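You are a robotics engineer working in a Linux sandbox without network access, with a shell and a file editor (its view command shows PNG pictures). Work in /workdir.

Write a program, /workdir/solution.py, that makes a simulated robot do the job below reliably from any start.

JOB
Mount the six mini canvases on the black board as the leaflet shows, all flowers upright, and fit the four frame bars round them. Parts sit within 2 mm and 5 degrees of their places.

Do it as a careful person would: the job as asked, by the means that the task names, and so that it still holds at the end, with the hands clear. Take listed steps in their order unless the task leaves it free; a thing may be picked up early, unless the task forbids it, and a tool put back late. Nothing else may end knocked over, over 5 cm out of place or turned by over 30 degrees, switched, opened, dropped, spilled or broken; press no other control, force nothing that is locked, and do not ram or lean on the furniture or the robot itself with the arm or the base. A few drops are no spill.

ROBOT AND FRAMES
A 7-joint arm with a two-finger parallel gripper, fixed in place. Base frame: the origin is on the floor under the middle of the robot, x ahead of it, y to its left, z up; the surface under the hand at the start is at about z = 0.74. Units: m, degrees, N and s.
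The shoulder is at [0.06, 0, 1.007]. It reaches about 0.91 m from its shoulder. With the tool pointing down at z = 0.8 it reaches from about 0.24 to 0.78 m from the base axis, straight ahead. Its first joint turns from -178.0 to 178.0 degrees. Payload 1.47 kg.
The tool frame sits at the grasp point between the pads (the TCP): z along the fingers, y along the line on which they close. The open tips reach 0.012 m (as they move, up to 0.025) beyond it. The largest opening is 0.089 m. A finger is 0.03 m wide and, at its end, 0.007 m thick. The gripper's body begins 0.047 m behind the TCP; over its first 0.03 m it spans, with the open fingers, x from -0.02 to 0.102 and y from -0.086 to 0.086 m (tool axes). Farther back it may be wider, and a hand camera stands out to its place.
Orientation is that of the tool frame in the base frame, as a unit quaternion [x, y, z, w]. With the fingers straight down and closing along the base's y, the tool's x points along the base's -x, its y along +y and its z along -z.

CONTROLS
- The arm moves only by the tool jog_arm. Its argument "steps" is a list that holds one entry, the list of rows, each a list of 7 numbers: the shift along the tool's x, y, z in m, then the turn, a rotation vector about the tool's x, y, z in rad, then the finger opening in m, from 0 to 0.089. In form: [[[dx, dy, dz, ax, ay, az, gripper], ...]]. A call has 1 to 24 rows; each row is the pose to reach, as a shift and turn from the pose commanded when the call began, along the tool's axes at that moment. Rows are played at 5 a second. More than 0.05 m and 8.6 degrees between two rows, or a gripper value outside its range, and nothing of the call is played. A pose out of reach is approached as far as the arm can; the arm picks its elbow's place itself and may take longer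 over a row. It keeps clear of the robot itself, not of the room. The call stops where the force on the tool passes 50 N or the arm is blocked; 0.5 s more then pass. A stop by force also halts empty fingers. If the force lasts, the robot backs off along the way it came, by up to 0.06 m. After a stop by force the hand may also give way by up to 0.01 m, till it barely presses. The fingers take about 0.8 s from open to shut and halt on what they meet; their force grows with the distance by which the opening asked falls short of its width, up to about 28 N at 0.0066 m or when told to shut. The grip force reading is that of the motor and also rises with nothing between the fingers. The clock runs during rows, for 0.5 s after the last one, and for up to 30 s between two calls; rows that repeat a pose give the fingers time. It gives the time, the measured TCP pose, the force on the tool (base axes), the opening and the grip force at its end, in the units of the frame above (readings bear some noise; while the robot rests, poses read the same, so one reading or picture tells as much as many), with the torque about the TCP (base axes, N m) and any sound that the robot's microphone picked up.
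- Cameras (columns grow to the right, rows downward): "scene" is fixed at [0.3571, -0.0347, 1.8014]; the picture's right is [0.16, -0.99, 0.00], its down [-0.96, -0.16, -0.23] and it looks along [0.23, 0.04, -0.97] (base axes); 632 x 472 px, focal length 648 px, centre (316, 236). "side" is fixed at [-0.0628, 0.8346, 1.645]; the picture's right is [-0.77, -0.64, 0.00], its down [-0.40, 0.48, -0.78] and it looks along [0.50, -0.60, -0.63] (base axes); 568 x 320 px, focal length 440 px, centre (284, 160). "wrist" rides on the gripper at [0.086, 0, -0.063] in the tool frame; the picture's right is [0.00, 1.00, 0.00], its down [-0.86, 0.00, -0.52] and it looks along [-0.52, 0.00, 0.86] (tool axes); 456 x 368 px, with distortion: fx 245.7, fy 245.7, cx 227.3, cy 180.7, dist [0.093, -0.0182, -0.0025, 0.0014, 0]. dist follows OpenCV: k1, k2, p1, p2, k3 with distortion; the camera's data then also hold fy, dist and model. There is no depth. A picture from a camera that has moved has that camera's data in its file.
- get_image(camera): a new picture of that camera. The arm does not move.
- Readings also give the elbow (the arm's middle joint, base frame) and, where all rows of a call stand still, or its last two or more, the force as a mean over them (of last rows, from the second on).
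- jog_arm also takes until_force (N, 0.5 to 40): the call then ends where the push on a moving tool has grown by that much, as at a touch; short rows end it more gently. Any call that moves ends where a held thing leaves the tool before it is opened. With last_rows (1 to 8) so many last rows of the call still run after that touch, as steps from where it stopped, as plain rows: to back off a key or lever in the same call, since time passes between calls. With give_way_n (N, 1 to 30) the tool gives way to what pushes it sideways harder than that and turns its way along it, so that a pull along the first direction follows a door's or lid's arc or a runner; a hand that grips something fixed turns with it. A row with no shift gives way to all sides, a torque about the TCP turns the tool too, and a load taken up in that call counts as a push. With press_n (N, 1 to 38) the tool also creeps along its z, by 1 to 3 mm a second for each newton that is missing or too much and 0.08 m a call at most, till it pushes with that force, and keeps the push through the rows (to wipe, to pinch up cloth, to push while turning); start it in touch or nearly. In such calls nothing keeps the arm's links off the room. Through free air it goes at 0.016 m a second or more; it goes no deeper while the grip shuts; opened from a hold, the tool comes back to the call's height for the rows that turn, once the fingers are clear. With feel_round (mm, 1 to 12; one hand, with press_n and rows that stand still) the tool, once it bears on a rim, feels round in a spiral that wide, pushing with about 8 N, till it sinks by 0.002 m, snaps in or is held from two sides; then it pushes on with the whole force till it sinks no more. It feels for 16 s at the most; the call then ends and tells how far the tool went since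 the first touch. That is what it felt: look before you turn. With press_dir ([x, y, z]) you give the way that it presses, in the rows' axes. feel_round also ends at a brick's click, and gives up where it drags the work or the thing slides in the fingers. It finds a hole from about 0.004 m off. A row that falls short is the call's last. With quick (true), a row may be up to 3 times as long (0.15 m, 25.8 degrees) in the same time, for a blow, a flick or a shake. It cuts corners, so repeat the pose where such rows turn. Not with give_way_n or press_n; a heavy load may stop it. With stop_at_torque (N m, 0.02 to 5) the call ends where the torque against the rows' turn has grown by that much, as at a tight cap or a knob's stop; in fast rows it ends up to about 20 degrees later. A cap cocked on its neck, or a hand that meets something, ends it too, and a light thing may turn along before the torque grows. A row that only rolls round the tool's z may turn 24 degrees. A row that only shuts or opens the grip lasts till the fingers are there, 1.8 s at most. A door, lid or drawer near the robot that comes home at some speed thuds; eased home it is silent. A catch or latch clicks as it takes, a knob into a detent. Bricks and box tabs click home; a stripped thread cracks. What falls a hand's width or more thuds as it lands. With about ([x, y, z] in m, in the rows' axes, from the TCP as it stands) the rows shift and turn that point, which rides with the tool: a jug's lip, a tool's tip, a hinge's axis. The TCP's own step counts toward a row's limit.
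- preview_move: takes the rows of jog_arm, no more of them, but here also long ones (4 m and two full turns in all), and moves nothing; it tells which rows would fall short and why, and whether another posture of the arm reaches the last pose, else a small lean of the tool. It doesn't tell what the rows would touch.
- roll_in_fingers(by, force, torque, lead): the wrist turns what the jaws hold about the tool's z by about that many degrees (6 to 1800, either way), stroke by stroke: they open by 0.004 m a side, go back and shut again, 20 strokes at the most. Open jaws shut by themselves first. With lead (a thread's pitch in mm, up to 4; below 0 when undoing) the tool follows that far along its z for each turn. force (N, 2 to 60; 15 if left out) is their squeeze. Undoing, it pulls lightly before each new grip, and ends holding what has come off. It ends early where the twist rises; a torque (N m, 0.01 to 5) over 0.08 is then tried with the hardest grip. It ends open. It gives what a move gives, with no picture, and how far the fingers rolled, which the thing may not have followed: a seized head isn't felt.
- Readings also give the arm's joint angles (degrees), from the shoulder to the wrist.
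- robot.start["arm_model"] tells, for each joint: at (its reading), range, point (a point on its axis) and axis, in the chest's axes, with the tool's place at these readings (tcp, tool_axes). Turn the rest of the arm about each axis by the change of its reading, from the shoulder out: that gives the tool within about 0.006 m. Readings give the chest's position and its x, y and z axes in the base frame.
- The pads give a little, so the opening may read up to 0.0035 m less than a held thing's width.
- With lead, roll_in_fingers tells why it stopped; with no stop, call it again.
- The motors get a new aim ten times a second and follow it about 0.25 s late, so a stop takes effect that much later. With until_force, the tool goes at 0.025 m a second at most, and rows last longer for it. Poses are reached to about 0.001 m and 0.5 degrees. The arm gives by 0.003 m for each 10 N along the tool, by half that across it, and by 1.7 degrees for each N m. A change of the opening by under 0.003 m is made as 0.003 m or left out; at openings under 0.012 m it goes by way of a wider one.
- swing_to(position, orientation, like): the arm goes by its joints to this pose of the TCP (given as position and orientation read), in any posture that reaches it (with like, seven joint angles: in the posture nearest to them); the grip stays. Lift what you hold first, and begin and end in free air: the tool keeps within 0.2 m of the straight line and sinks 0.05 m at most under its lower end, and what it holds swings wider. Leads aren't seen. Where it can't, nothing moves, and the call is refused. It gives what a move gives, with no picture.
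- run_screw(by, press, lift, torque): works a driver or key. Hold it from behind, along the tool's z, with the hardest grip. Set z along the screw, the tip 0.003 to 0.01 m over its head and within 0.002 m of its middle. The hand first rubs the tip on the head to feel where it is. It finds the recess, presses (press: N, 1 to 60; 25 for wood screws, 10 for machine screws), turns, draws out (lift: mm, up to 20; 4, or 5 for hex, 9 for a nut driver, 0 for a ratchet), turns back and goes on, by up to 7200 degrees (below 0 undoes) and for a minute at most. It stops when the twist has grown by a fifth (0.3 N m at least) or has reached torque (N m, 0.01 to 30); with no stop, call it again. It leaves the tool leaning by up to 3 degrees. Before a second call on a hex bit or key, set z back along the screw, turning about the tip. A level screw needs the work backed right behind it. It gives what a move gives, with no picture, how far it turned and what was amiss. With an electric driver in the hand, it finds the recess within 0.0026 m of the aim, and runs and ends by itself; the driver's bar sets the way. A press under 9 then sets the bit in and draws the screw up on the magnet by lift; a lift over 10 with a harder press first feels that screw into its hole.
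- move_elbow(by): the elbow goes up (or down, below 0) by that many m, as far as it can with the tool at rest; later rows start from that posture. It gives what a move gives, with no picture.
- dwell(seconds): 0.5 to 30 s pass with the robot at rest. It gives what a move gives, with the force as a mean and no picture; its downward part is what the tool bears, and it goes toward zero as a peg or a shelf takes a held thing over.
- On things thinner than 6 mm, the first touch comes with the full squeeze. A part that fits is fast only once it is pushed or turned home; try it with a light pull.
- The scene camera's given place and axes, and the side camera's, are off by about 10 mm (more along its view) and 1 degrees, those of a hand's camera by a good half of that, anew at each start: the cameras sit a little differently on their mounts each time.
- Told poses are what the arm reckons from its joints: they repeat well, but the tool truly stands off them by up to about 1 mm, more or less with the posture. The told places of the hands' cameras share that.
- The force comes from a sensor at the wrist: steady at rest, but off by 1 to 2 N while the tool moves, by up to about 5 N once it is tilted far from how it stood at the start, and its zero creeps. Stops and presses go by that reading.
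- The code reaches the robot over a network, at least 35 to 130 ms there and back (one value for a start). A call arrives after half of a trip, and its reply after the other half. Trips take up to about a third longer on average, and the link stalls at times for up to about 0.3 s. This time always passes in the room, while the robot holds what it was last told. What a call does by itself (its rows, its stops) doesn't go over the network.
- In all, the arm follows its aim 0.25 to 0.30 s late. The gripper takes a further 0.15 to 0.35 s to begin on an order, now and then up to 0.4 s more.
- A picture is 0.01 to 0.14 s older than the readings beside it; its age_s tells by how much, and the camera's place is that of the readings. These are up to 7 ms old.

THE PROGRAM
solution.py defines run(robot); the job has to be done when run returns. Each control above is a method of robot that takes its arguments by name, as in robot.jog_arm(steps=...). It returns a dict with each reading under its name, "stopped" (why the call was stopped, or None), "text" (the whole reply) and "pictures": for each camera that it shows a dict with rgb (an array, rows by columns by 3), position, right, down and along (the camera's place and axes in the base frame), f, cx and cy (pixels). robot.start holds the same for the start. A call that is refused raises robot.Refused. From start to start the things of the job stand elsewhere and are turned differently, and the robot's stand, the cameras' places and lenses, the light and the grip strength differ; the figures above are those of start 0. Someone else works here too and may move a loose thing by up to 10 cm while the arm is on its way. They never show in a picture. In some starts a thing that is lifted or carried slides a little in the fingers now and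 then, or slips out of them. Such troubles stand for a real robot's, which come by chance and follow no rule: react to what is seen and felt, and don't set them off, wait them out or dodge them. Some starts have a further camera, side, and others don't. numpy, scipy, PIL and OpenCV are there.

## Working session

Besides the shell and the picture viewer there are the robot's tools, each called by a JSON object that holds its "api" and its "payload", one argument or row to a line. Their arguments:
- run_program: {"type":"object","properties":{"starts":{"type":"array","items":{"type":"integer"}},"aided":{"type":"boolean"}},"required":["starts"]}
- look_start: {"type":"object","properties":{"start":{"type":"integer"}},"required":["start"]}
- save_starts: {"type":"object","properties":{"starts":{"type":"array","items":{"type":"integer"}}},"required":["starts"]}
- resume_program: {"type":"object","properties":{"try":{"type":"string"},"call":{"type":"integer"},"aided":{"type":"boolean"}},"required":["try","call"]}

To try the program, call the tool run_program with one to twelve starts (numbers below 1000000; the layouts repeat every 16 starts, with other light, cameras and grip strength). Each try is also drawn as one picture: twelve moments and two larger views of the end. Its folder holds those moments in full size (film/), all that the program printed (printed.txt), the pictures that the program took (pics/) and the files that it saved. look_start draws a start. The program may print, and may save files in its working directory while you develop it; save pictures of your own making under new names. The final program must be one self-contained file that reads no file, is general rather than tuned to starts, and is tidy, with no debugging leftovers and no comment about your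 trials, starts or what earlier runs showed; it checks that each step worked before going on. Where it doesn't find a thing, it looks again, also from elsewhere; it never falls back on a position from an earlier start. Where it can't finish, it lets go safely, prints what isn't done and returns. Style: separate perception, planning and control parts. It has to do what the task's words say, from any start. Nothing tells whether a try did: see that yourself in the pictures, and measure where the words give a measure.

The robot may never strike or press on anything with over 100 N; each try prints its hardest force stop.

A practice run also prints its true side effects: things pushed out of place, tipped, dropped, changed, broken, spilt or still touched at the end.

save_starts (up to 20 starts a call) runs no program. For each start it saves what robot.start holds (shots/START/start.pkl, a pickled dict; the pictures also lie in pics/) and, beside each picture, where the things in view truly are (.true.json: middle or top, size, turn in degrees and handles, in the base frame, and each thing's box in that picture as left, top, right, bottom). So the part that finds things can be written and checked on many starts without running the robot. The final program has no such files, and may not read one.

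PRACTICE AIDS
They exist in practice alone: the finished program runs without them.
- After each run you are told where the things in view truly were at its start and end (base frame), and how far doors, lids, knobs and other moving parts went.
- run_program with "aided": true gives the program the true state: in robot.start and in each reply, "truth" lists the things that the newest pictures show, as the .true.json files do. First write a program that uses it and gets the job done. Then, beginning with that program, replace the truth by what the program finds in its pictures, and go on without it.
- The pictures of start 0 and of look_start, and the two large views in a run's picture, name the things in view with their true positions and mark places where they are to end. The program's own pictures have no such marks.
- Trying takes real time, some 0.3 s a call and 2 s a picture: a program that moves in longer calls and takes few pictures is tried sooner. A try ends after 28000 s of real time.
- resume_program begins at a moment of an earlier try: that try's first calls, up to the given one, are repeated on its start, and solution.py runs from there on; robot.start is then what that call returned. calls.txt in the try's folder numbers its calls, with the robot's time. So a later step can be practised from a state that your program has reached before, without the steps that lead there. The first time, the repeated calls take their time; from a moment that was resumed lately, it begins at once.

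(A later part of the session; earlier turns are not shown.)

```bash
cd /workdir; cat src/30_detection.py src/35_scene.py
```

```text
# ======================================================================================
# Perception: finding things
# ======================================================================================

RESTING = spread(20, 20, 8, 8, 8, 20)
ON_TABLE = spread(20, 20, 0.7, 0.15, 0.15, 10)
FREE = spread(30, 30, 15, 2, 2, 10)
SURE = 0.86
BETWEEN_PADS = spread(4, 1, 2, 0.3, 3, 1)


class Plan:
    """A picture redrawn as seen from straight above, true for things at one height."""

    def __init__(self, picture, height, cell, radius=0.42):
        eye = picture.eye
        drop = eye[2, 3] - height
        self.cell, self.height, self.picture = cell, height, picture
        middle = eye[:2, 3] + eye[:2, 2] * drop / max(-eye[2, 2], 0.3)
        steps = np.arange(-1, 1, cell / min(radius, 1.2 * drop)) * min(radius, 1.2 * drop)
        self.points = np.stack(np.broadcast_arrays(middle[0] + steps, middle[1] + steps[:, None], height), -1)
        self.hsv = to_hsv(sample(picture.rgb, picture.pixels(self.points)))
        coarse = self.points[::3, ::3]
        seen = picture.sees(coarse.reshape(-1, 3)).reshape(coarse.shape[:2])
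        self.seen = np.kron(seen, np.ones((3, 3), np.float32))[:len(steps), :len(steps)]

    def stamp(self, half_size, yaw, draw):
        """A filter kernel: draw(x, y) gives its values in the frame of a thing turned by yaw."""
        steps = np.arange(-round(half_size / self.cell), round(half_size / self.cell) + 1) * self.cell
        x, y = np.meshgrid(steps, steps)
        c, s = np.cos(np.radians(yaw)), np.sin(np.radians(yaw))
        return draw(c * x + s * y, c * y - s * x).astype(np.float32)

    def search(self, evidence, half_size, yaws, draw, count, least, spacing):
        """The best places for a pattern, as (score, pose); what isn't in sight counts as nothing."""
        evidence = (evidence * self.seen).astype(np.float32)
        scores = []
        for yaw in yaws:
            kernel = self.stamp(half_size, yaw, draw)
            kernel = np.where(kernel > 0, kernel / kernel[kernel > 0].sum(), kernel / -kernel[kernel < 0].sum())
            scores.append(cv2.filter2D(evidence, -1, kernel, borderType=cv2.BORDER_CONSTANT))
        turned, best = np.argmax(scores, 0), np.max(scores, 0)
        found = []
        while len(found) < count and best.max() > least:
            cell = np.unravel_index(np.argmax(best), best.shape)
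            place = shift(*self.points[cell]) @ turn('z', yaws[turned[cell]])
            found.append((best[cell], place))
            best[(np.abs(carry(invert(place), self.points)[..., :2]) < spacing).all(-1)] = -1
        return found


def within(x, y, length, width):
    return (np.abs(x) < length / 2) & (np.abs(y) < width / 2)


def at_height(place, eye, height):
    """A pose slid along the line of sight to another height."""
    ray = place[:3, 3] - eye[:3, 3]
    return shift(*ray * (height - place[2, 3]) / ray[2]) @ place


def paint_share(pictures, points, paint, solids=NO_SOLIDS, least_seen=0.4):
    """How well the points show a paint in the picture that shows it best."""
    shares = [0.0]
    for picture in pictures:
        seen = picture.sees(points, solids)
        if seen.mean() > least_seen:
            shares.append(likeness(sample(picture.hsv, picture.pixels(points[seen])[None]), paint).mean())
    return max(shares)


def board_pattern(x, y):
    bright = np.any([within(x - cx, y - cy, 0.022, 0.042) for cx, cy in CELLS.values()], 0)
    covered = np.any([within(x - cx, y - cy, 0.052, 0.072) for cx, cy in CELLS.values()], 0)
    around = within(x, y, SLAB[0] + 0.03, SLAB[1] + 0.03) & ~within(x, y, SLAB[0] + 0.008, SLAB[1] + 0.008)
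    return 1.0 * (within(x, y, 0.206, 0.180) & ~covered) - bright - 0.6 * around


def find_board(pictures, shape, table, sigma, solids=NO_SOLIDS, like=0.0):
    """The board's pose; of its two like ways round, the one with a heading nearest to `like`."""
    fits = []
    for picture in pictures:
        plan = Plan(picture, table + SLAB[2] + 0.006, 0.003)
        bright = np.percentile(plan.hsv[..., 2][plan.seen > 0], 85)
        dark = ramp(plan.hsv[..., 2] / bright, 0.65, 0.42) * ramp(plan.hsv[..., 1], 0.45, 0.25)
        for _, place in plan.search(dark, 0.18, np.arange(0, 180, 4), board_pattern, 2, 0.2, (0.04, 0.04)):
            place = at_height(place, picture.eye, table + SLAB[2])
            if abs(wrap(heading(place) - like)) > 90:
                place = place @ turn('z', 180)
            steps = steps_of(range(-8, 9, 2), range(-8, 9, 2), yaw=range(-4, 5))
            start = sweep(shape, place, steps, [picture], solids)[0][0]
            fits.append(fit(shape, start, [picture], sigma, solids, reaches=(8, 5, 3, 2, 1.5)))
    return best_of(found for found in fits if found.support > 0.55)


def canvas_pattern(x, y):
    face = within(x, y, 0.046, 0.066) & ~within(x, y, 0.020, 0.034)
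    return 1.0 * face - (within(x, y, 0.076, 0.096) & ~within(x, y, 0.060, 0.080))


def blossom_sign(pictures, place, solids):
    """Above 0 if the white blossom lies on the +y half of a canvas, below 0 if on the other."""
    patch = lattice(np.linspace(-0.009, 0.009, 10), np.linspace(0.009, 0.017, 5), [CANVAS[2] / 2])
    sign = 0.0
    for picture in pictures:
        ends = [carry(place, patch * [1, end, 1]) for end in (1, -1)]
        if all(picture.sees(points, solids).mean() > 0.8 for points in ends):
            colours = [sample(picture.rgb, picture.pixels(points)[None])[0] for points in ends]
            white = [np.mean(rgb.min(1) / (rgb.max(1) + 0.05)) for rgb in colours]
            sign += white[0] - white[1]
    return sign


def find_canvas(colour, pictures, table, solids, hints=()):
    """The canvas of one colour, lying flat or leaning on something; or None."""
    shape, paint = SHAPES[colour], PAINTS[colour]
    face = lattice(np.linspace(-0.022, 0.022, 8), np.linspace(-0.032, 0.032, 10), [CANVAS[2] / 2])

    def best_fit(starts):
        fits = [fit(shape, start, pictures, RESTING, solids) for start in starts]
        return best_of(found for found in fits if found.support > 0.5 and found.pose[2, 3] > table + 0.003
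                       and paint_share(pictures, carry(found.pose, face), paint, solids) > 0.25)

    best, guesses = best_fit(hints), []
    for picture in pictures if best.support < SURE else ():
        plan = Plan(picture, table + MAT + CANVAS[2] - 0.003, 0.002)
        matches = plan.search(likeness(plan.hsv, paint), 0.062, np.arange(0, 180, 10), canvas_pattern,
                              2, 0.2, (0.02, 0.02))
        guesses += [(score, place, picture) for score, place in matches]
    guesses.sort(key=lambda guess: -guess[0])
    steps = steps_of(np.arange(-6, 7, 1.5), np.arange(-6, 7, 1.5), (-4, 0, 4), yaw=np.arange(-7.5, 8, 2.5))
    leaning = [turn(axis, angle) for axis in 'xy' for angle in (-33, -22, -11, 11, 22, 33)]
    for tilts in ([np.eye(4)], leaning):
        if best.support >= SURE:
            break
        swept = []
        for (_, place, picture), height, tilt in itertools.product(guesses[:3], (0.017, 0.029, 0.041), tilts):
            top = at_height(place, picture.eye, table + height) @ tilt
            places, evidence = sweep(shape, top @ shift(z=-CANVAS[2] / 2), steps, pictures, solids)
            swept.append((evidence[0], places[0]))
        swept.sort(key=lambda entry: -entry[0])
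        best = best_of([best, best_fit(distinct([place for _, place in swept], 10))])
    return None if best.pose is None else Part(colour, best.pose, best.support)


def bar_pattern(x, y):
    return 1.0 * within(x, y, 0.19, 0.012) - (within(x, y, 0.29, 0.05) & ~within(x, y, 0.25, 0.028))


def identify_bar(start, pictures, solids):
    """Fits each kind of bar, mitred either way, along the line of a pose; gives pairs of kind and fit."""
    options = []
    for kind, flip in itertools.product(BAR_LENGTH, (0, 180)):
        places, evidence = sweep(SHAPES[kind], start @ turn('z', flip), steps_of(np.arange(-45, 46, 1.0)),
                                 pictures, solids, lambda points: np.abs(points[:, 0]) > 0.085)
        options.append((evidence[0], kind, places[0]))
    return [(kind, fit(SHAPES[kind], place, pictures, RESTING, solids, (4, 2, 1.5)))
            for _, kind, place in sorted(options, key=lambda option: -option[0])[:3]]


def bar_fits(line, picture, pictures, table, solids):
    """Fits bars to a streak of wood seen in one picture: standing or lying first, then leaning."""
    fits = []
    steps = steps_of(y=np.arange(-10, 11, 1.25), z=(-4, 0, 4), pitch=range(-12, 13, 4), yaw=np.arange(-3, 3.1, 0.6))
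    for rolls in ((0, 90), (22, 45, 68, -22, -45, -68)):
        swept = {}
        for roll, top in itertools.product(rolls, (0.021, 0.033, 0.045, 0.057)):
            rolled = turn('x', roll)
            half = np.abs(rolled[2, 1:3]) @ (BAR_WIDTH, BAR_HEIGHT) / 2
            if top > 2 * half - 0.002:
                start = at_height(line, picture.eye, table + top) @ shift(z=-half) @ rolled
                places, evidence = sweep(SHAPES['short'], start, (steps.reshape(-1, 3) @ rolled[:3, :3]).reshape(-1, 6),
                                         pictures, solids, lambda points: np.abs(points[:, 0]) < 0.075)
                swept[evidence[0]] = places[0]
        for start in distinct([swept[evidence] for evidence in sorted(swept, reverse=True)], 3):
            start = fit(SHAPES['short'], start, pictures, spread(0.1, 10, 10, 8, 8, 8), solids, (3, 2)).pose
            fits += identify_bar(start, pictures, solids)
            if max(found.support for _, found in fits) >= SURE:
                return fits
        if len(pictures) > 4:
            break
    return fits


def is_plausible_bar(kind, found, pictures, table, solids):
    lowest = carry(found.pose, SHAPES[kind].wire)[:, 2].min()
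    upper = found.pose[:3, 3] + np.outer(np.linspace(-0.08, 0.08, 30), found.pose[:3, 0]) + [0, 0, 0.008]
    return (found.support > 0.5 and table - 0.004 < lowest < table + 0.05
            and paint_share(pictures, upper, PAINTS['bar'], solids) > 0.5)


def find_bars(pictures, table, solids, known):
    """Fits bars to the streaks of wood in the pictures, apart from those at the known poses."""
    fits, lines, settled = [], [], list(known)
    for picture in pictures:
        plan = Plan(picture, table + MAT + BAR_HEIGHT - 0.004, 0.0025)
        wood = likeness(plan.hsv, PAINTS['bar'])
        if (wood * plan.seen).sum() > 100:
            bright = np.percentile(plan.hsv[..., 2][wood * plan.seen > 0.5], 85)
            wood = wood * ramp(plan.hsv[..., 2] / bright, 0.25, 0.8)
            lines += [(score, place, picture) for score, place in
                      plan.search(wood, 0.148, np.arange(0, 180, 3), bar_pattern, 6, 0.3, (0.12, 0.014))]
    for _, line, picture in sorted(lines, key=lambda entry: -entry[0]):
        tips = carry(line, [(-0.05, 0, 0), (0.05, 0, 0)])
        if any((np.abs(carry(invert(place), tips)) < (0.13, 0.014, 0.03)).all() for place in settled):
            continue
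        new = bar_fits(line, picture, pictures, table, solids)
        settled += [found.pose for _, found in new if found.support > 0.8]
        fits += new
    return fits


def hole_darkness(bar, pictures, solids):
    """For the bar's -z and +z face: how dark it is at the dowel holes, or None if it wasn't seen."""
    ring = np.array([(0, 0, 0), (-0.009, 0, 0), (0.009, 0, 0)])
    signs = []
    for face in (-1, 1):
        darkness = []
        for picture, end in itertools.product(pictures, (-1, 1)):
            points = carry(bar.pose, ring + (end * HOLE_OFFSET[bar.kind], 0, face * BAR_HEIGHT / 2))
            sight = picture.eye[:3, 3] - points[0]
            width = face * sight @ bar.pose[:3, 2] * 0.007 * picture.camera.focal[0] / (sight @ sight)
            if width > 3 and picture.sees(points, solids).all():
                value = sample(picture.hsv, picture.pixels(points)[None])[0, :, 2]
                darkness.append(1 - value[0] / value[1:].min())
        signs.append(np.mean(darkness) if darkness else None)
    return signs


def right_way_round(part, pictures, solids):
    """Of the two poses in which a part has the same outline, the one that fits its blossom or its holes."""
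    if not is_bar(part.kind):
        return part.pose @ turn('z', 180 * (blossom_sign(pictures, part.pose, solids) < 0))
    under, over = (0.0 if dark is None else dark - 0.25 for dark in hole_darkness(part, pictures, solids))
    return part.pose @ turn('y', 180 * (over > under))


def find_held(part, picture):
    """Fits a part in the fingers, where it may have slid or swung between the pads."""
    in_tool = invert(picture.tool) @ part.pose
    pads = picture.tool @ shift(z=tip_reach(picture.opening) - 0.005)
    shape = part.shape.placed(invert(pads) @ picture.tool @ in_tool)
    steps = steps_of(np.arange(-16, 17, 2), z=np.arange(-4, 13, 2), pitch=np.arange(-21, 22, 3))
    found = track(shape, pads, [picture], BETWEEN_PADS, NO_SOLIDS, steps)
    return found._replace(pose=found.pose @ invert(pads) @ part.pose)


def mat_edge_pattern(x, y):
    return 1.0 * within(x - 0.05, y, 0.094, 0.08) - within(x + 0.03, y, 0.054, 0.08)


def find_mat_edges(pictures, table):
    """Clear stretches along the edges of the mats, as poses on top of them with x pointing inwards."""
    edges = []
    for picture in pictures:
        plan = Plan(picture, table + MAT, 0.004)
        mat = likeness(plan.hsv, PAINTS['mat']) * ramp(plan.hsv[..., 1], 0.45, 0.35)
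        bare = likeness(plan.hsv, PAINTS['table'])
        edges += [place for _, place in
                  plan.search(mat - bare, 0.11, np.arange(0, 360, 6), mat_edge_pattern, 16, 1.6, (0.03, 0.025))]
    return edges


def find_leaflet(pictures, table):
    """The middle of the leaflet's front foot edge (x along it, y towards its back), or None."""
    paper = []
    for picture in pictures:
        plan = Plan(picture, table + 0.002, 0.003)
        bright = np.percentile(plan.hsv[..., 2][plan.seen > 0], 60)
        pale = (plan.hsv[..., 1] < 0.16) & (plan.hsv[..., 2] > 0.72 * bright) & (plan.seen > 0)
        pale &= likeness(plan.hsv, PAINTS['mat']) < 0.5
        count, labels, stats, _ = cv2.connectedComponentsWithStats(pale.astype(np.uint8))
        paper += [plan.points[labels == k][:, :2] for k in range(1, count) if stats[k, 2:4].max() * plan.cell > 0.1]
    if not paper:
        return None
    paper = np.vstack(paper)
    best = (0, None)
    for yaw in np.arange(-130.0, -50.0):
        local = paper @ turn('z', yaw)[:2, :2]
        front = np.percentile(local[:, 1], 0.5)
        edge = local[local[:, 1] < front + 0.008, 0]
        covered = len(np.unique(np.round(edge / 0.006))) + len(edge) / 1000
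        if covered > best[0]:
            middle = np.mean(np.percentile(edge, [1, 99]))
            best = (covered, turn('z', yaw) @ shift(middle, front, table))
    return best[1] if best[0] > 20 else None


def is_shown(part, pictures):
    """Whether nearly all of a part lies within the pictures."""
    return np.any([picture.sees(part.wire) for picture in pictures], 0).mean() > 0.9


class Scene:
    """What the pictures have shown so far."""

    def __init__(self):
        self.table = TABLE_GUESS
        self.board = None
        self.leaflet = None
        self.parts = []

    def loose(self, kind=None):
        return [part for part in self.parts if part.seat is None and kind in (None, part.kind)]

    def fitted(self, kind=None):
        return [part for part in self.parts if part.seat is not None and kind in (None, part.kind)]

    def bars(self):
        return [part for part in self.parts if is_bar(part.kind)]

    def free_seats(self, kind):
        return [seat for seat in SEATS[kind] if all(part.seat is not seat for part in self.fitted(kind))]

    def things(self, without=None):
        """The faces of the board and the parts, and points along their edges."""
        shapes = [part.shape.placed(part.pose) for part in self.parts if part is not without]
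        shapes += [] if self.board is None else [BARE_BOARD.placed(self.board)]
        return (np.concatenate([NO_SOLIDS] + [shape.planes for shape in shapes]),
                np.vstack([np.zeros((0, 3))] + [shape.wire for shape in shapes]))

    def loose_solids(self):
        return np.concatenate([NO_SOLIDS] + [part.planes for part in self.loose()])

    def board_shape(self):
        back = invert(self.board)
        return Shape.join([BARE_BOARD] + [part.shape.placed(back @ part.pose, 0.6) for part in self.fitted()])

    def move_board(self, place):
        for part in self.fitted():
            part.pose = place @ invert(self.board) @ part.pose
        self.board = place

    def track_board(self, pictures):
        """Follows the board over a few millimetres; says whether it is still there."""
        start = shift(z=self.table + SLAB[2] - self.board[2, 3]) @ level(self.board)
        found = track(self.board_shape(), start, pictures, ON_TABLE, self.loose_solids(),
                      steps_of(range(-10, 11, 2), range(-10, 11, 2), yaw=range(-4, 5)))
        if found.support > 0.65:
            self.move_board(found.pose)
        return found.support > 0.65

    def locate_board(self, pictures):
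        """Looks for the board anywhere in the pictures; says whether it was found."""
        if not self.track_board(pictures):
            found = find_board(pictures, self.board_shape(), self.table, ON_TABLE, self.loose_solids(),
                               heading(self.board))
            if found.pose is None:
                return False
            self.move_board(found.pose)
        return True

    def update(self, pictures, focus=None):
        """Brings the loose parts up to date: drops those that are gone and looks for those that are missing."""
        for part in self.loose():
            if is_shown(part, pictures) or part is focus:
                part.pose, _, part.support = fit(part.shape, part.pose, pictures, RESTING, self.things(part)[0])
                if part.support < 0.7 or part is focus:
                    self.parts.remove(part)
        for colour in COLOURS:
            if not any(part.kind == colour for part in self.parts):
                hints = [focus.pose] if focus and focus.kind == colour else []
                canvas = find_canvas(colour, pictures, self.table, self.things()[0], hints)
                self.parts += [canvas] if canvas else []
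        solids = self.things()[0]
        fits = identify_bar(focus.pose, pictures, solids) if focus and is_bar(focus.kind) else []
        self.add_bars([entry for entry in fits if entry[1].support >= SURE], pictures)
        if len(self.bars()) < 4:
            self.add_bars(fits + find_bars(pictures, self.table, solids, [bar.pose for bar in self.bars()]), pictures)
        for part in self.loose():
            if is_shown(part, pictures):
                part.pose = right_way_round(part, pictures, self.things(part)[0])

    def add_bars(self, fits, pictures):
        for kind, found in sorted(fits, key=lambda entry: -entry[1].score):
            bar = Part(kind, found.pose, found.support)
            if (len(self.bars()) < 4 and not any(map(bar.overlaps, self.parts))
                    and is_plausible_bar(kind, found, pictures, self.table, self.things()[0])):
                self.parts.append(bar)

    def seat_under(self, part):
        """The free seat in which a part sits, if any."""
        for seat in self.free_seats(part.kind):
            distance, angle = apart(self.board @ seat, part.pose)
            if distance < 0.002 and angle < 3.5:
                return seat
        return None

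    def confirm(self, part, pictures):
        """Measures a part afresh and notes whether it sits in a seat."""
        part.seat = None
        solids = self.things(without=part)[0]
        found = fit(part.shape, part.pose, pictures, RESTING, solids)
        if found.support > 0.6:
            part.pose = found.pose
            part.pose = right_way_round(part, pictures, solids)
            part.seat = self.seat_under(part)
        return part.seat is not None
```

```bash
cd /workdir; cat src/40_planning.py src/50_control.py
```

```text
# ======================================================================================
# Planning
# ======================================================================================

WRIST_LENGTH, WRIST_OFFSET, ARM_LENGTH = 0.247, 0.076, 0.649
MOST_WINDING = 172.0
CARRY_HEIGHT = 0.065
HOVER = 0.045
PITCHES = (0, 8, -8, 16, -16, 24, -24, 32)

Grasp = collections.namedtuple('Grasp', 'hold width opening cost')  # hold: the tool's pose in the part's frame
Load = collections.namedtuple('Load', 'shape in_tool')


def winding(tool):
    """About how far the arm's last joint is turned from its middle."""
    return wrap(bearing(tool[:3, 3]) - heading(tool))


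def grasp_options(part):
    """Ways to take a part from above. A bar is best held where the camera sees one of its ends."""
    rest, size = part.rest()
    depth = min(0.014, 0.006 + 0.3 * size[2])
    for yaw in (0, 90, 180, 270):
        length, width = size[1::-1] if yaw % 180 else size[:2]
        if width > 0.075:
            continue
        choices = [(0.0, 0), (0.012, 2), (-0.012, 2)]
        if is_bar(part.kind):
            choices = [(length / 2 - 0.085, 0), (0.045, 1), (0.06, 3), (0.0, 4), (-0.03, 6), (-0.06, 7)]
        for (offset, cost), pitch in itertools.product(choices, PITCHES):
            tips = size[2] / 2 - depth + PAD_WIDTH / 2 * abs(np.sin(np.radians(pitch)))
            hold = rest @ turn('z', yaw) @ shift(offset, 0, tips) @ down(0, pitch) @ shift(z=-tip_reach(width))
            yield Grasp(hold, width, None, cost + (pitch / 11) ** 2 + 2 * (width > 0.06))


class Planner:
    """Chooses views, grasps and routes that are in reach and clear of what the scene holds."""

    def __init__(self, shoulder, scene):
        self.shoulder, self.scene = np.array(shoulder), scene
        self.variety, self.dice = 0.0, np.random.default_rng(0)

    def reach_left(self, tool):
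        wrist = tool[:3, 3] - WRIST_LENGTH * tool[:3, 2] - self.shoulder
        along = wrist @ tool[:3, 2]
        across = np.linalg.norm(wrist - along * tool[:3, 2])
        folded = np.linalg.norm(wrist[:2]) - 0.19
        return min(ARM_LENGTH - np.hypot(along, across - WRIST_OFFSET), folded)

    def effort(self, tool):
        """How awkward a working pose is for the arm; infinite where it can't be had."""
        left = min(self.reach_left(tool), self.reach_left(shift(z=HOVER) @ tool))
        if left < 0.004 or abs(winding(tool)) > MOST_WINDING:
            return np.inf
        return 3 * ramp(left, 0.03, 0.0) + (winding(tool) / 130) ** 4

    def clearance(self, tool, opening, things):
        """The hand's distance from the table, the leaflet and the things, given as planes and points."""
        points, planes = hand_solids(round(opening * 1000))
        points = carry(tool, points)
        solids, wire = things
        near = wire[np.linalg.norm(wire - tool[:3, 3], axis=1) < 0.07]
        low = points[points[:, 2] < wire[:, 2].max(initial=0.0) + 0.02]
        return min(points[:, 2].min() - self.scene.table + 0.003, self.leaflet_distance(points) - 0.008,
                   distance_outside(low, solids).min(initial=1.0),
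                   distance_outside(near, carry_planes(tool, planes)).min(initial=1.0))

    def leaflet_distance(self, points):
        if self.scene.leaflet is None:
            return 1.0
        return distance_outside(points, leaflet_prism(self.scene.leaflet).planes[None]).min()

    def is_open_air(self, tool, opening, load=None):
        points = carry(tool, hand_solids(round(opening * 1000))[0])
        if load:
            points = np.vstack([points, carry(tool @ load.in_tool, load.shape.wire)])
        return self.reach_left(tool) > 0.002 and self.leaflet_distance(points) > 0.008

    def view(self, target, distance, mount, aside=(0, 0, 0), yaw=0.0, pitch=None):
        """A tool pose from which the camera, moved aside by so much, looks at the target; or None."""
        radius = np.linalg.norm(target[:2])
        pitch = np.interp(radius, (0.35, 0.6, 0.85), (-4, 14, 32)) if pitch is None else pitch
        for more, farther in itertools.product((0, 8, -8, 16, -16, -24), (0, 0.04)):
            turned = down(bearing(target) + yaw, pitch + more)
            sight = np.array([0.0, -0.08, 1.0]) * (distance + farther)
            tool = shift(*(target + aside - carry(turned @ mount, sight))) @ turned
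            if self.reach_left(tool) > 0.015 and self.is_open_air(tool, WIDE_OPEN):
                return tool
        return None

    def with_opening(self, grasp, part, things):
        """The grasp with the widest opening that lets the fingers down round the part; or None."""
        tool = part.pose @ grasp.hold
        for play, cost in ((0.008, 0), (0.005, 1), (0.003, 4), (0.002, 8)):
            opening = min(grasp.width + 2 * play, WIDE_OPEN)
            gap = min(self.clearance(part.raised(lift) @ tool, width, things)
                      for lift, width in ((0, opening), (0, grasp.width), (0.012, opening), (HOVER, opening)))
            if gap > min(play / 2, 0.0025):
                return grasp._replace(opening=opening, cost=grasp.cost + cost)
        return None

    def transfer(self, part, goals, grasps=None):
        """The best grasp for taking a part to one of the goals, and that goal's index; or two Nones."""
        things = self.scene.things(part)
        vacant = [index for index, goal in enumerate(goals) if self.is_vacant(part, goal)]
        options = []
        for grasp in grasps or grasp_options(part):
            cost = grasp.cost + self.effort(part.pose @ grasp.hold) + self.variety * self.dice.random()
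            options += [(cost + self.effort(goals[index] @ grasp.hold), index, grasp) for index in vacant]
        best = (np.inf, None, None)
        for cost, index, grasp in sorted(options, key=lambda option: option[0]):
            if cost >= best[0]:
                break
            if self.can_release(goals[index] @ grasp.hold, grasp.width, things):
                opened = self.with_opening(grasp, part, things)
                if opened and cost + opened.cost - grasp.cost < best[0]:
                    best = (cost + opened.cost - grasp.cost, opened, index)
        return best[1:]

    def urgency(self, part):
        """Sorts first what lies on top of other things, then what stands upright, then what is near."""
        return part.wire[:, 2].mean() - part.rest()[1][2] / 2 < self.scene.table + 0.012, not part.is_upright, \
            np.linalg.norm(part.pose[:2, 3])

    def in_the_way(self, part, place, margin=0.002):
        """The loose parts that keep a part from being lowered to a place."""
        ghosts = [Part(part.kind, shift(z=lift) @ place) for lift in (0, 0.012, 0.024, 0.036)]
        return [other for other in self.scene.loose() if other is not part
                and any(ghost.distance(other) < margin for ghost in ghosts)]

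    def is_vacant(self, part, place):
        return not self.in_the_way(part, place)

    def is_within_reach(self, kind, place):
        """Whether a part that stands upright can be set down at a place, by reach and by the leaflet."""
        return any(self.effort(place @ grasp.hold) + grasp.cost < 8
                   and self.is_open_air(place @ grasp.hold, grasp.width) for grasp in grasp_options(Part(kind, place)))

    def board_pull(self):
        """The shortest slide of the board towards the robot that brings its free seats within reach."""
        scene = self.scene
        for distance, aside in itertools.product((0.015, 0.03, 0.045, 0.07), (0, -25, 25)):
            slide = shift(*carry(turn('z', bearing(scene.board[:3, 3]) + aside), (-distance, 0, 0)))
            board = shift(z=0.004) @ slide @ scene.board
            beyond = invert(shift(*slide[:3, 3] * 0.008 / distance)) @ slide @ scene.board
            if (distance_outside(carry(board, SLAB_SHAPE.wire), scene.loose_solids()).min() > 0.003 and
                    all(self.is_within_reach(kind, beyond @ seat) for kind in SEATS for seat in scene.free_seats(kind))):
                return slide
        return None

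    def topple(self, part, edges):
        """How to tip a bar on to its next side: the grasp, the bar's leaning pose, and the way the hand leaves.

        The gripped end hangs over the edge of a mat, which leaves the lower finger room above the table.
        """
        rest, (_, width, height) = part.rest()
        roll = 56 if width > height else 42
        goals, ways = [], []
        for edge, yaw, sense in itertools.product(edges, (0, 180), (1, -1)):
            if sense * rest[2, 1] > -0.5 and edge[:2, 0] @ edge[:2, 3] > 0:
                pivot = edge @ shift(0.028) @ turn('z', yaw)
                goals.append(pivot @ turn('x', sense * roll) @ shift(0, sense * width / 2, height / 2) @ invert(rest))
                ways.append(-sense * pivot[:3, 1])
        options = []
        for grasp in grasp_options(part):
            offset = carry(grasp.hold, (0, 0, 0.02))[0]
            if abs(offset) > 0.055 and lean(invert(rest) @ grasp.hold) > 179:
                options += [(self.effort(goal @ grasp.hold) + 10 * np.linalg.norm(goal[:2, 3] + 0.2 * way[:2])
                             + self.variety * self.dice.random(), grasp, goal, way) for goal, way in zip(goals, ways)
                            if offset * goal[:2, 0] @ goal[:2, 3] < 0]
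        things = self.scene.things(part)
        for cost, grasp, goal, way in sorted(options, key=lambda option: option[0]):
            if (cost < np.inf and not self.in_the_way(part, goal, 0.03) and self.transfer(part, [goal], [grasp])[0]
                    and self.can_release(shift(*0.04 * way) @ goal @ grasp.hold, width, things)
                    and distance_outside(carry(goal, part.shape.wire), things[0]).min() > 0.025):
                return self.with_opening(grasp, part, things), goal, way
        return None

    def can_release(self, tool, width, things):
        return all(self.clearance(shift(z=lift) @ tool, width + 0.004, things) > 0.0005 for lift in (0, 0.012, HOVER))

    def can_seat(self, tool, width, part):
        things = self.scene.things(without=part)
        return self.reach_left(tool) > 0.001 and self.clearance(tool, width, things) > -0.001

    def free_places(self, part, pictures):
        """Places on the bare table, within easy reach, where a part can rest as it does now."""
        rest, size = part.rest()
        solids = self.scene.things(without=part)[0]
        room = lattice(np.linspace(-1, 1, 15) * (size[0] / 2 + 0.025), np.linspace(-1, 1, 7) * (size[1] / 2 + 0.03), [0])
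        places = []
        for radius, angle in itertools.product((0.40, 0.46, 0.35, 0.52), (0, -12, 12, -24, 24, -36, 36)):
            for yaw in (90, -90, 0, 180):
                foot = turn('z', angle) @ shift(radius, 0, self.scene.table) @ turn('z', yaw)
                points = carry(foot, room)
                if (distance_outside(points + [0, 0, 0.01], solids).min() > 0.004
                        and paint_share(pictures, points, PAINTS['table'], least_seen=0.97) > 0.9):
                    places.append(foot @ shift(z=size[2] / 2) @ invert(rest))
        return places

    def free_place(self, part, pictures, hold):
        """The free place that is easiest to reach with the part as it is held."""
        return min(self.free_places(part, pictures), default=None,
                   key=lambda place: self.effort(place @ hold) + 2 * apart(place, part.pose)[0])

    def travel_height(self, tool, opening, load):
        """The height of the TCP at which the hand and its load pass over everything on the table."""
        points = carry(tool, hand_solids(round(opening * 1000))[0])
        if load:
            points = np.vstack([points, carry(tool @ load.in_tool, load.shape.wire)])
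        return tool[2, 3] - points[:, 2].min() + self.scene.table + CARRY_HEIGHT

    def route(self, start, last_joint, goal, opening, load=None):
        """Waypoints up, across and down to the goal; the hand turns midway, drawn in as far as needed."""
        ends = [shift(z=max(self.travel_height(end, opening, load) - end[2, 3], 0.0)) @ end for end in (start, goal)]
        places = np.array([(bearing(end[:3, 3]), np.linalg.norm(end[:2, 3]), end[2, 3]) for end in ends])
        wound = last_joint + wrap(winding(start) - last_joint), winding(goal)
        if abs(wound[1] - wound[0]) > 330 and abs(wound[0] + wrap(wound[1] - wound[0])) < 185:
            wound = wound[0], wound[0] + wrap(wound[1] - wound[0])
        tilts = [turn('z', -heading(end)) @ pose(end[:3, :3]) for end in ends]
        turning = abs(wound[1] - wound[0])
        count = int(max(apart(*ends)[0] / 0.04, turning / 7, apart(*tilts)[1] / 7)) + 1
        best = (np.inf, None)
        for radius, rise in itertools.product((1.0, 0.62, 0.54, 0.46), (0.0, 0.05)):
            way = []
            steps = count + 8 * (radius < 1 or rise > 0)
            for share in np.linspace(0, 1, steps + 1):
                azimuth, out, height = places[0] + share * (places[1] - places[0])
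                midway = ramp(min(share, 1 - share), 0.0, 0.25)
                turned = ramp(share, 0.15, 0.85)
                place = turn('z', azimuth) @ shift(out - midway * max(out - radius, 0.0), 0, height + midway * rise)
                tilt = tilts[0] @ twist(turned * untwist(invert(tilts[0]) @ tilts[1]))
                way.append(place @ turn('z', -np.interp(turned, (0, 1), wound)) @ tilt)
            blocked = sum(not self.is_open_air(tool, opening, load) for tool in way)
            if blocked < best[0]:
                best = (blocked, way)
            if not blocked:
                break
        return best[1] + [goal]


# ======================================================================================
# Control
# ======================================================================================

class Trouble(Exception):
    """A step that didn't work out."""


class Arm:
    """Moves the tool to poses in the base frame, and takes wrist pictures."""

    MOST_ROWS = 24

    def __init__(self, robot):
        self.robot = robot
        self.camera = None
        self.asked = WIDE_OPEN
        self.read(robot.start)

    def read(self, reply):
        self.tool = pose(Rotation.from_quat(reply['orientation']).as_matrix(), reply['position'])
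        self.opening = reply['gripper_width']
        self.joints = np.array(reply['joint angles'])
        self.force = np.array(reply['force'])
        self.stopped = reply.get('stopped')

    def play(self, places, opening=None, **options):
        """One call through the given poses."""
        self.asked = self.asked if opening is None else float(np.clip(opening, 0.0, WIDE_OPEN))
        rows = [[*map(float, untwist(invert(self.tool) @ place)), self.asked] for place in places]
        self.read(self.robot.jog_arm(steps=[rows], **options))

    def follow(self, waypoints, opening=None, pace=0.04, **options):
        """Goes along straight lines through the waypoints; says whether it got there without a stop."""
        places = []
        for start, end in zip([self.tool] + list(waypoints), waypoints):
            places += between(start, end, pace, 7.5)
        while places:
            count = 1
            while count < min(len(places), self.MOST_ROWS) and apart(self.tool, places[count])[1] < 150:
                count += 1
            self.play(places[:count], opening, **options)
            if self.stopped or apart(self.tool, places[count - 1])[0] > 0.006:
                return False
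            places = places[count:]
        return True

    def move(self, *waypoints, **options):
        if not self.follow(waypoints, **options):
            raise Trouble(f'the arm was stopped on its way ({self.stopped or "out of reach"})')

    def settle(self, target, distance=0.00025, angle=0.15):
        """Corrects small errors until the readings show the target."""
        for _ in range(4):
            if np.all(np.array(apart(self.tool, target)) < (distance, angle)):
                break
            self.move(target, target)

    def feel(self, target, force, pace=0.003, **options):
        """Goes slowly towards the target; says whether it touched something on the way."""
        self.follow([target], pace=pace, until_force=force, **options)
        return bool(self.stopped)

    def bear_down(self, force):
        """Creeps straight down until the tool pushes with that force."""
        self.play([self.tool] * 6, press_n=force, press_dir=[*map(float, -self.tool[2, :3])])

    def grip(self, opening):
        self.play([self.tool] * 2, opening)

    def holds(self):
        return self.opening > self.asked + 0.004

    def swing(self, target, posture):
        quaternion = Rotation.from_matrix(target[:3, :3]).as_quat()
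        self.read(self.robot.swing_to(position=[*map(float, target[:3, 3])], orientation=[*map(float, quaternion)],
                                      like=[*map(float, posture)]))

    def look(self):
        shot = self.robot.get_image(camera='wrist')['pictures']['wrist']
        self.camera = self.camera or Camera(shot, self.tool)
        return Picture(shot, self.camera, self.tool, self.opening)
```

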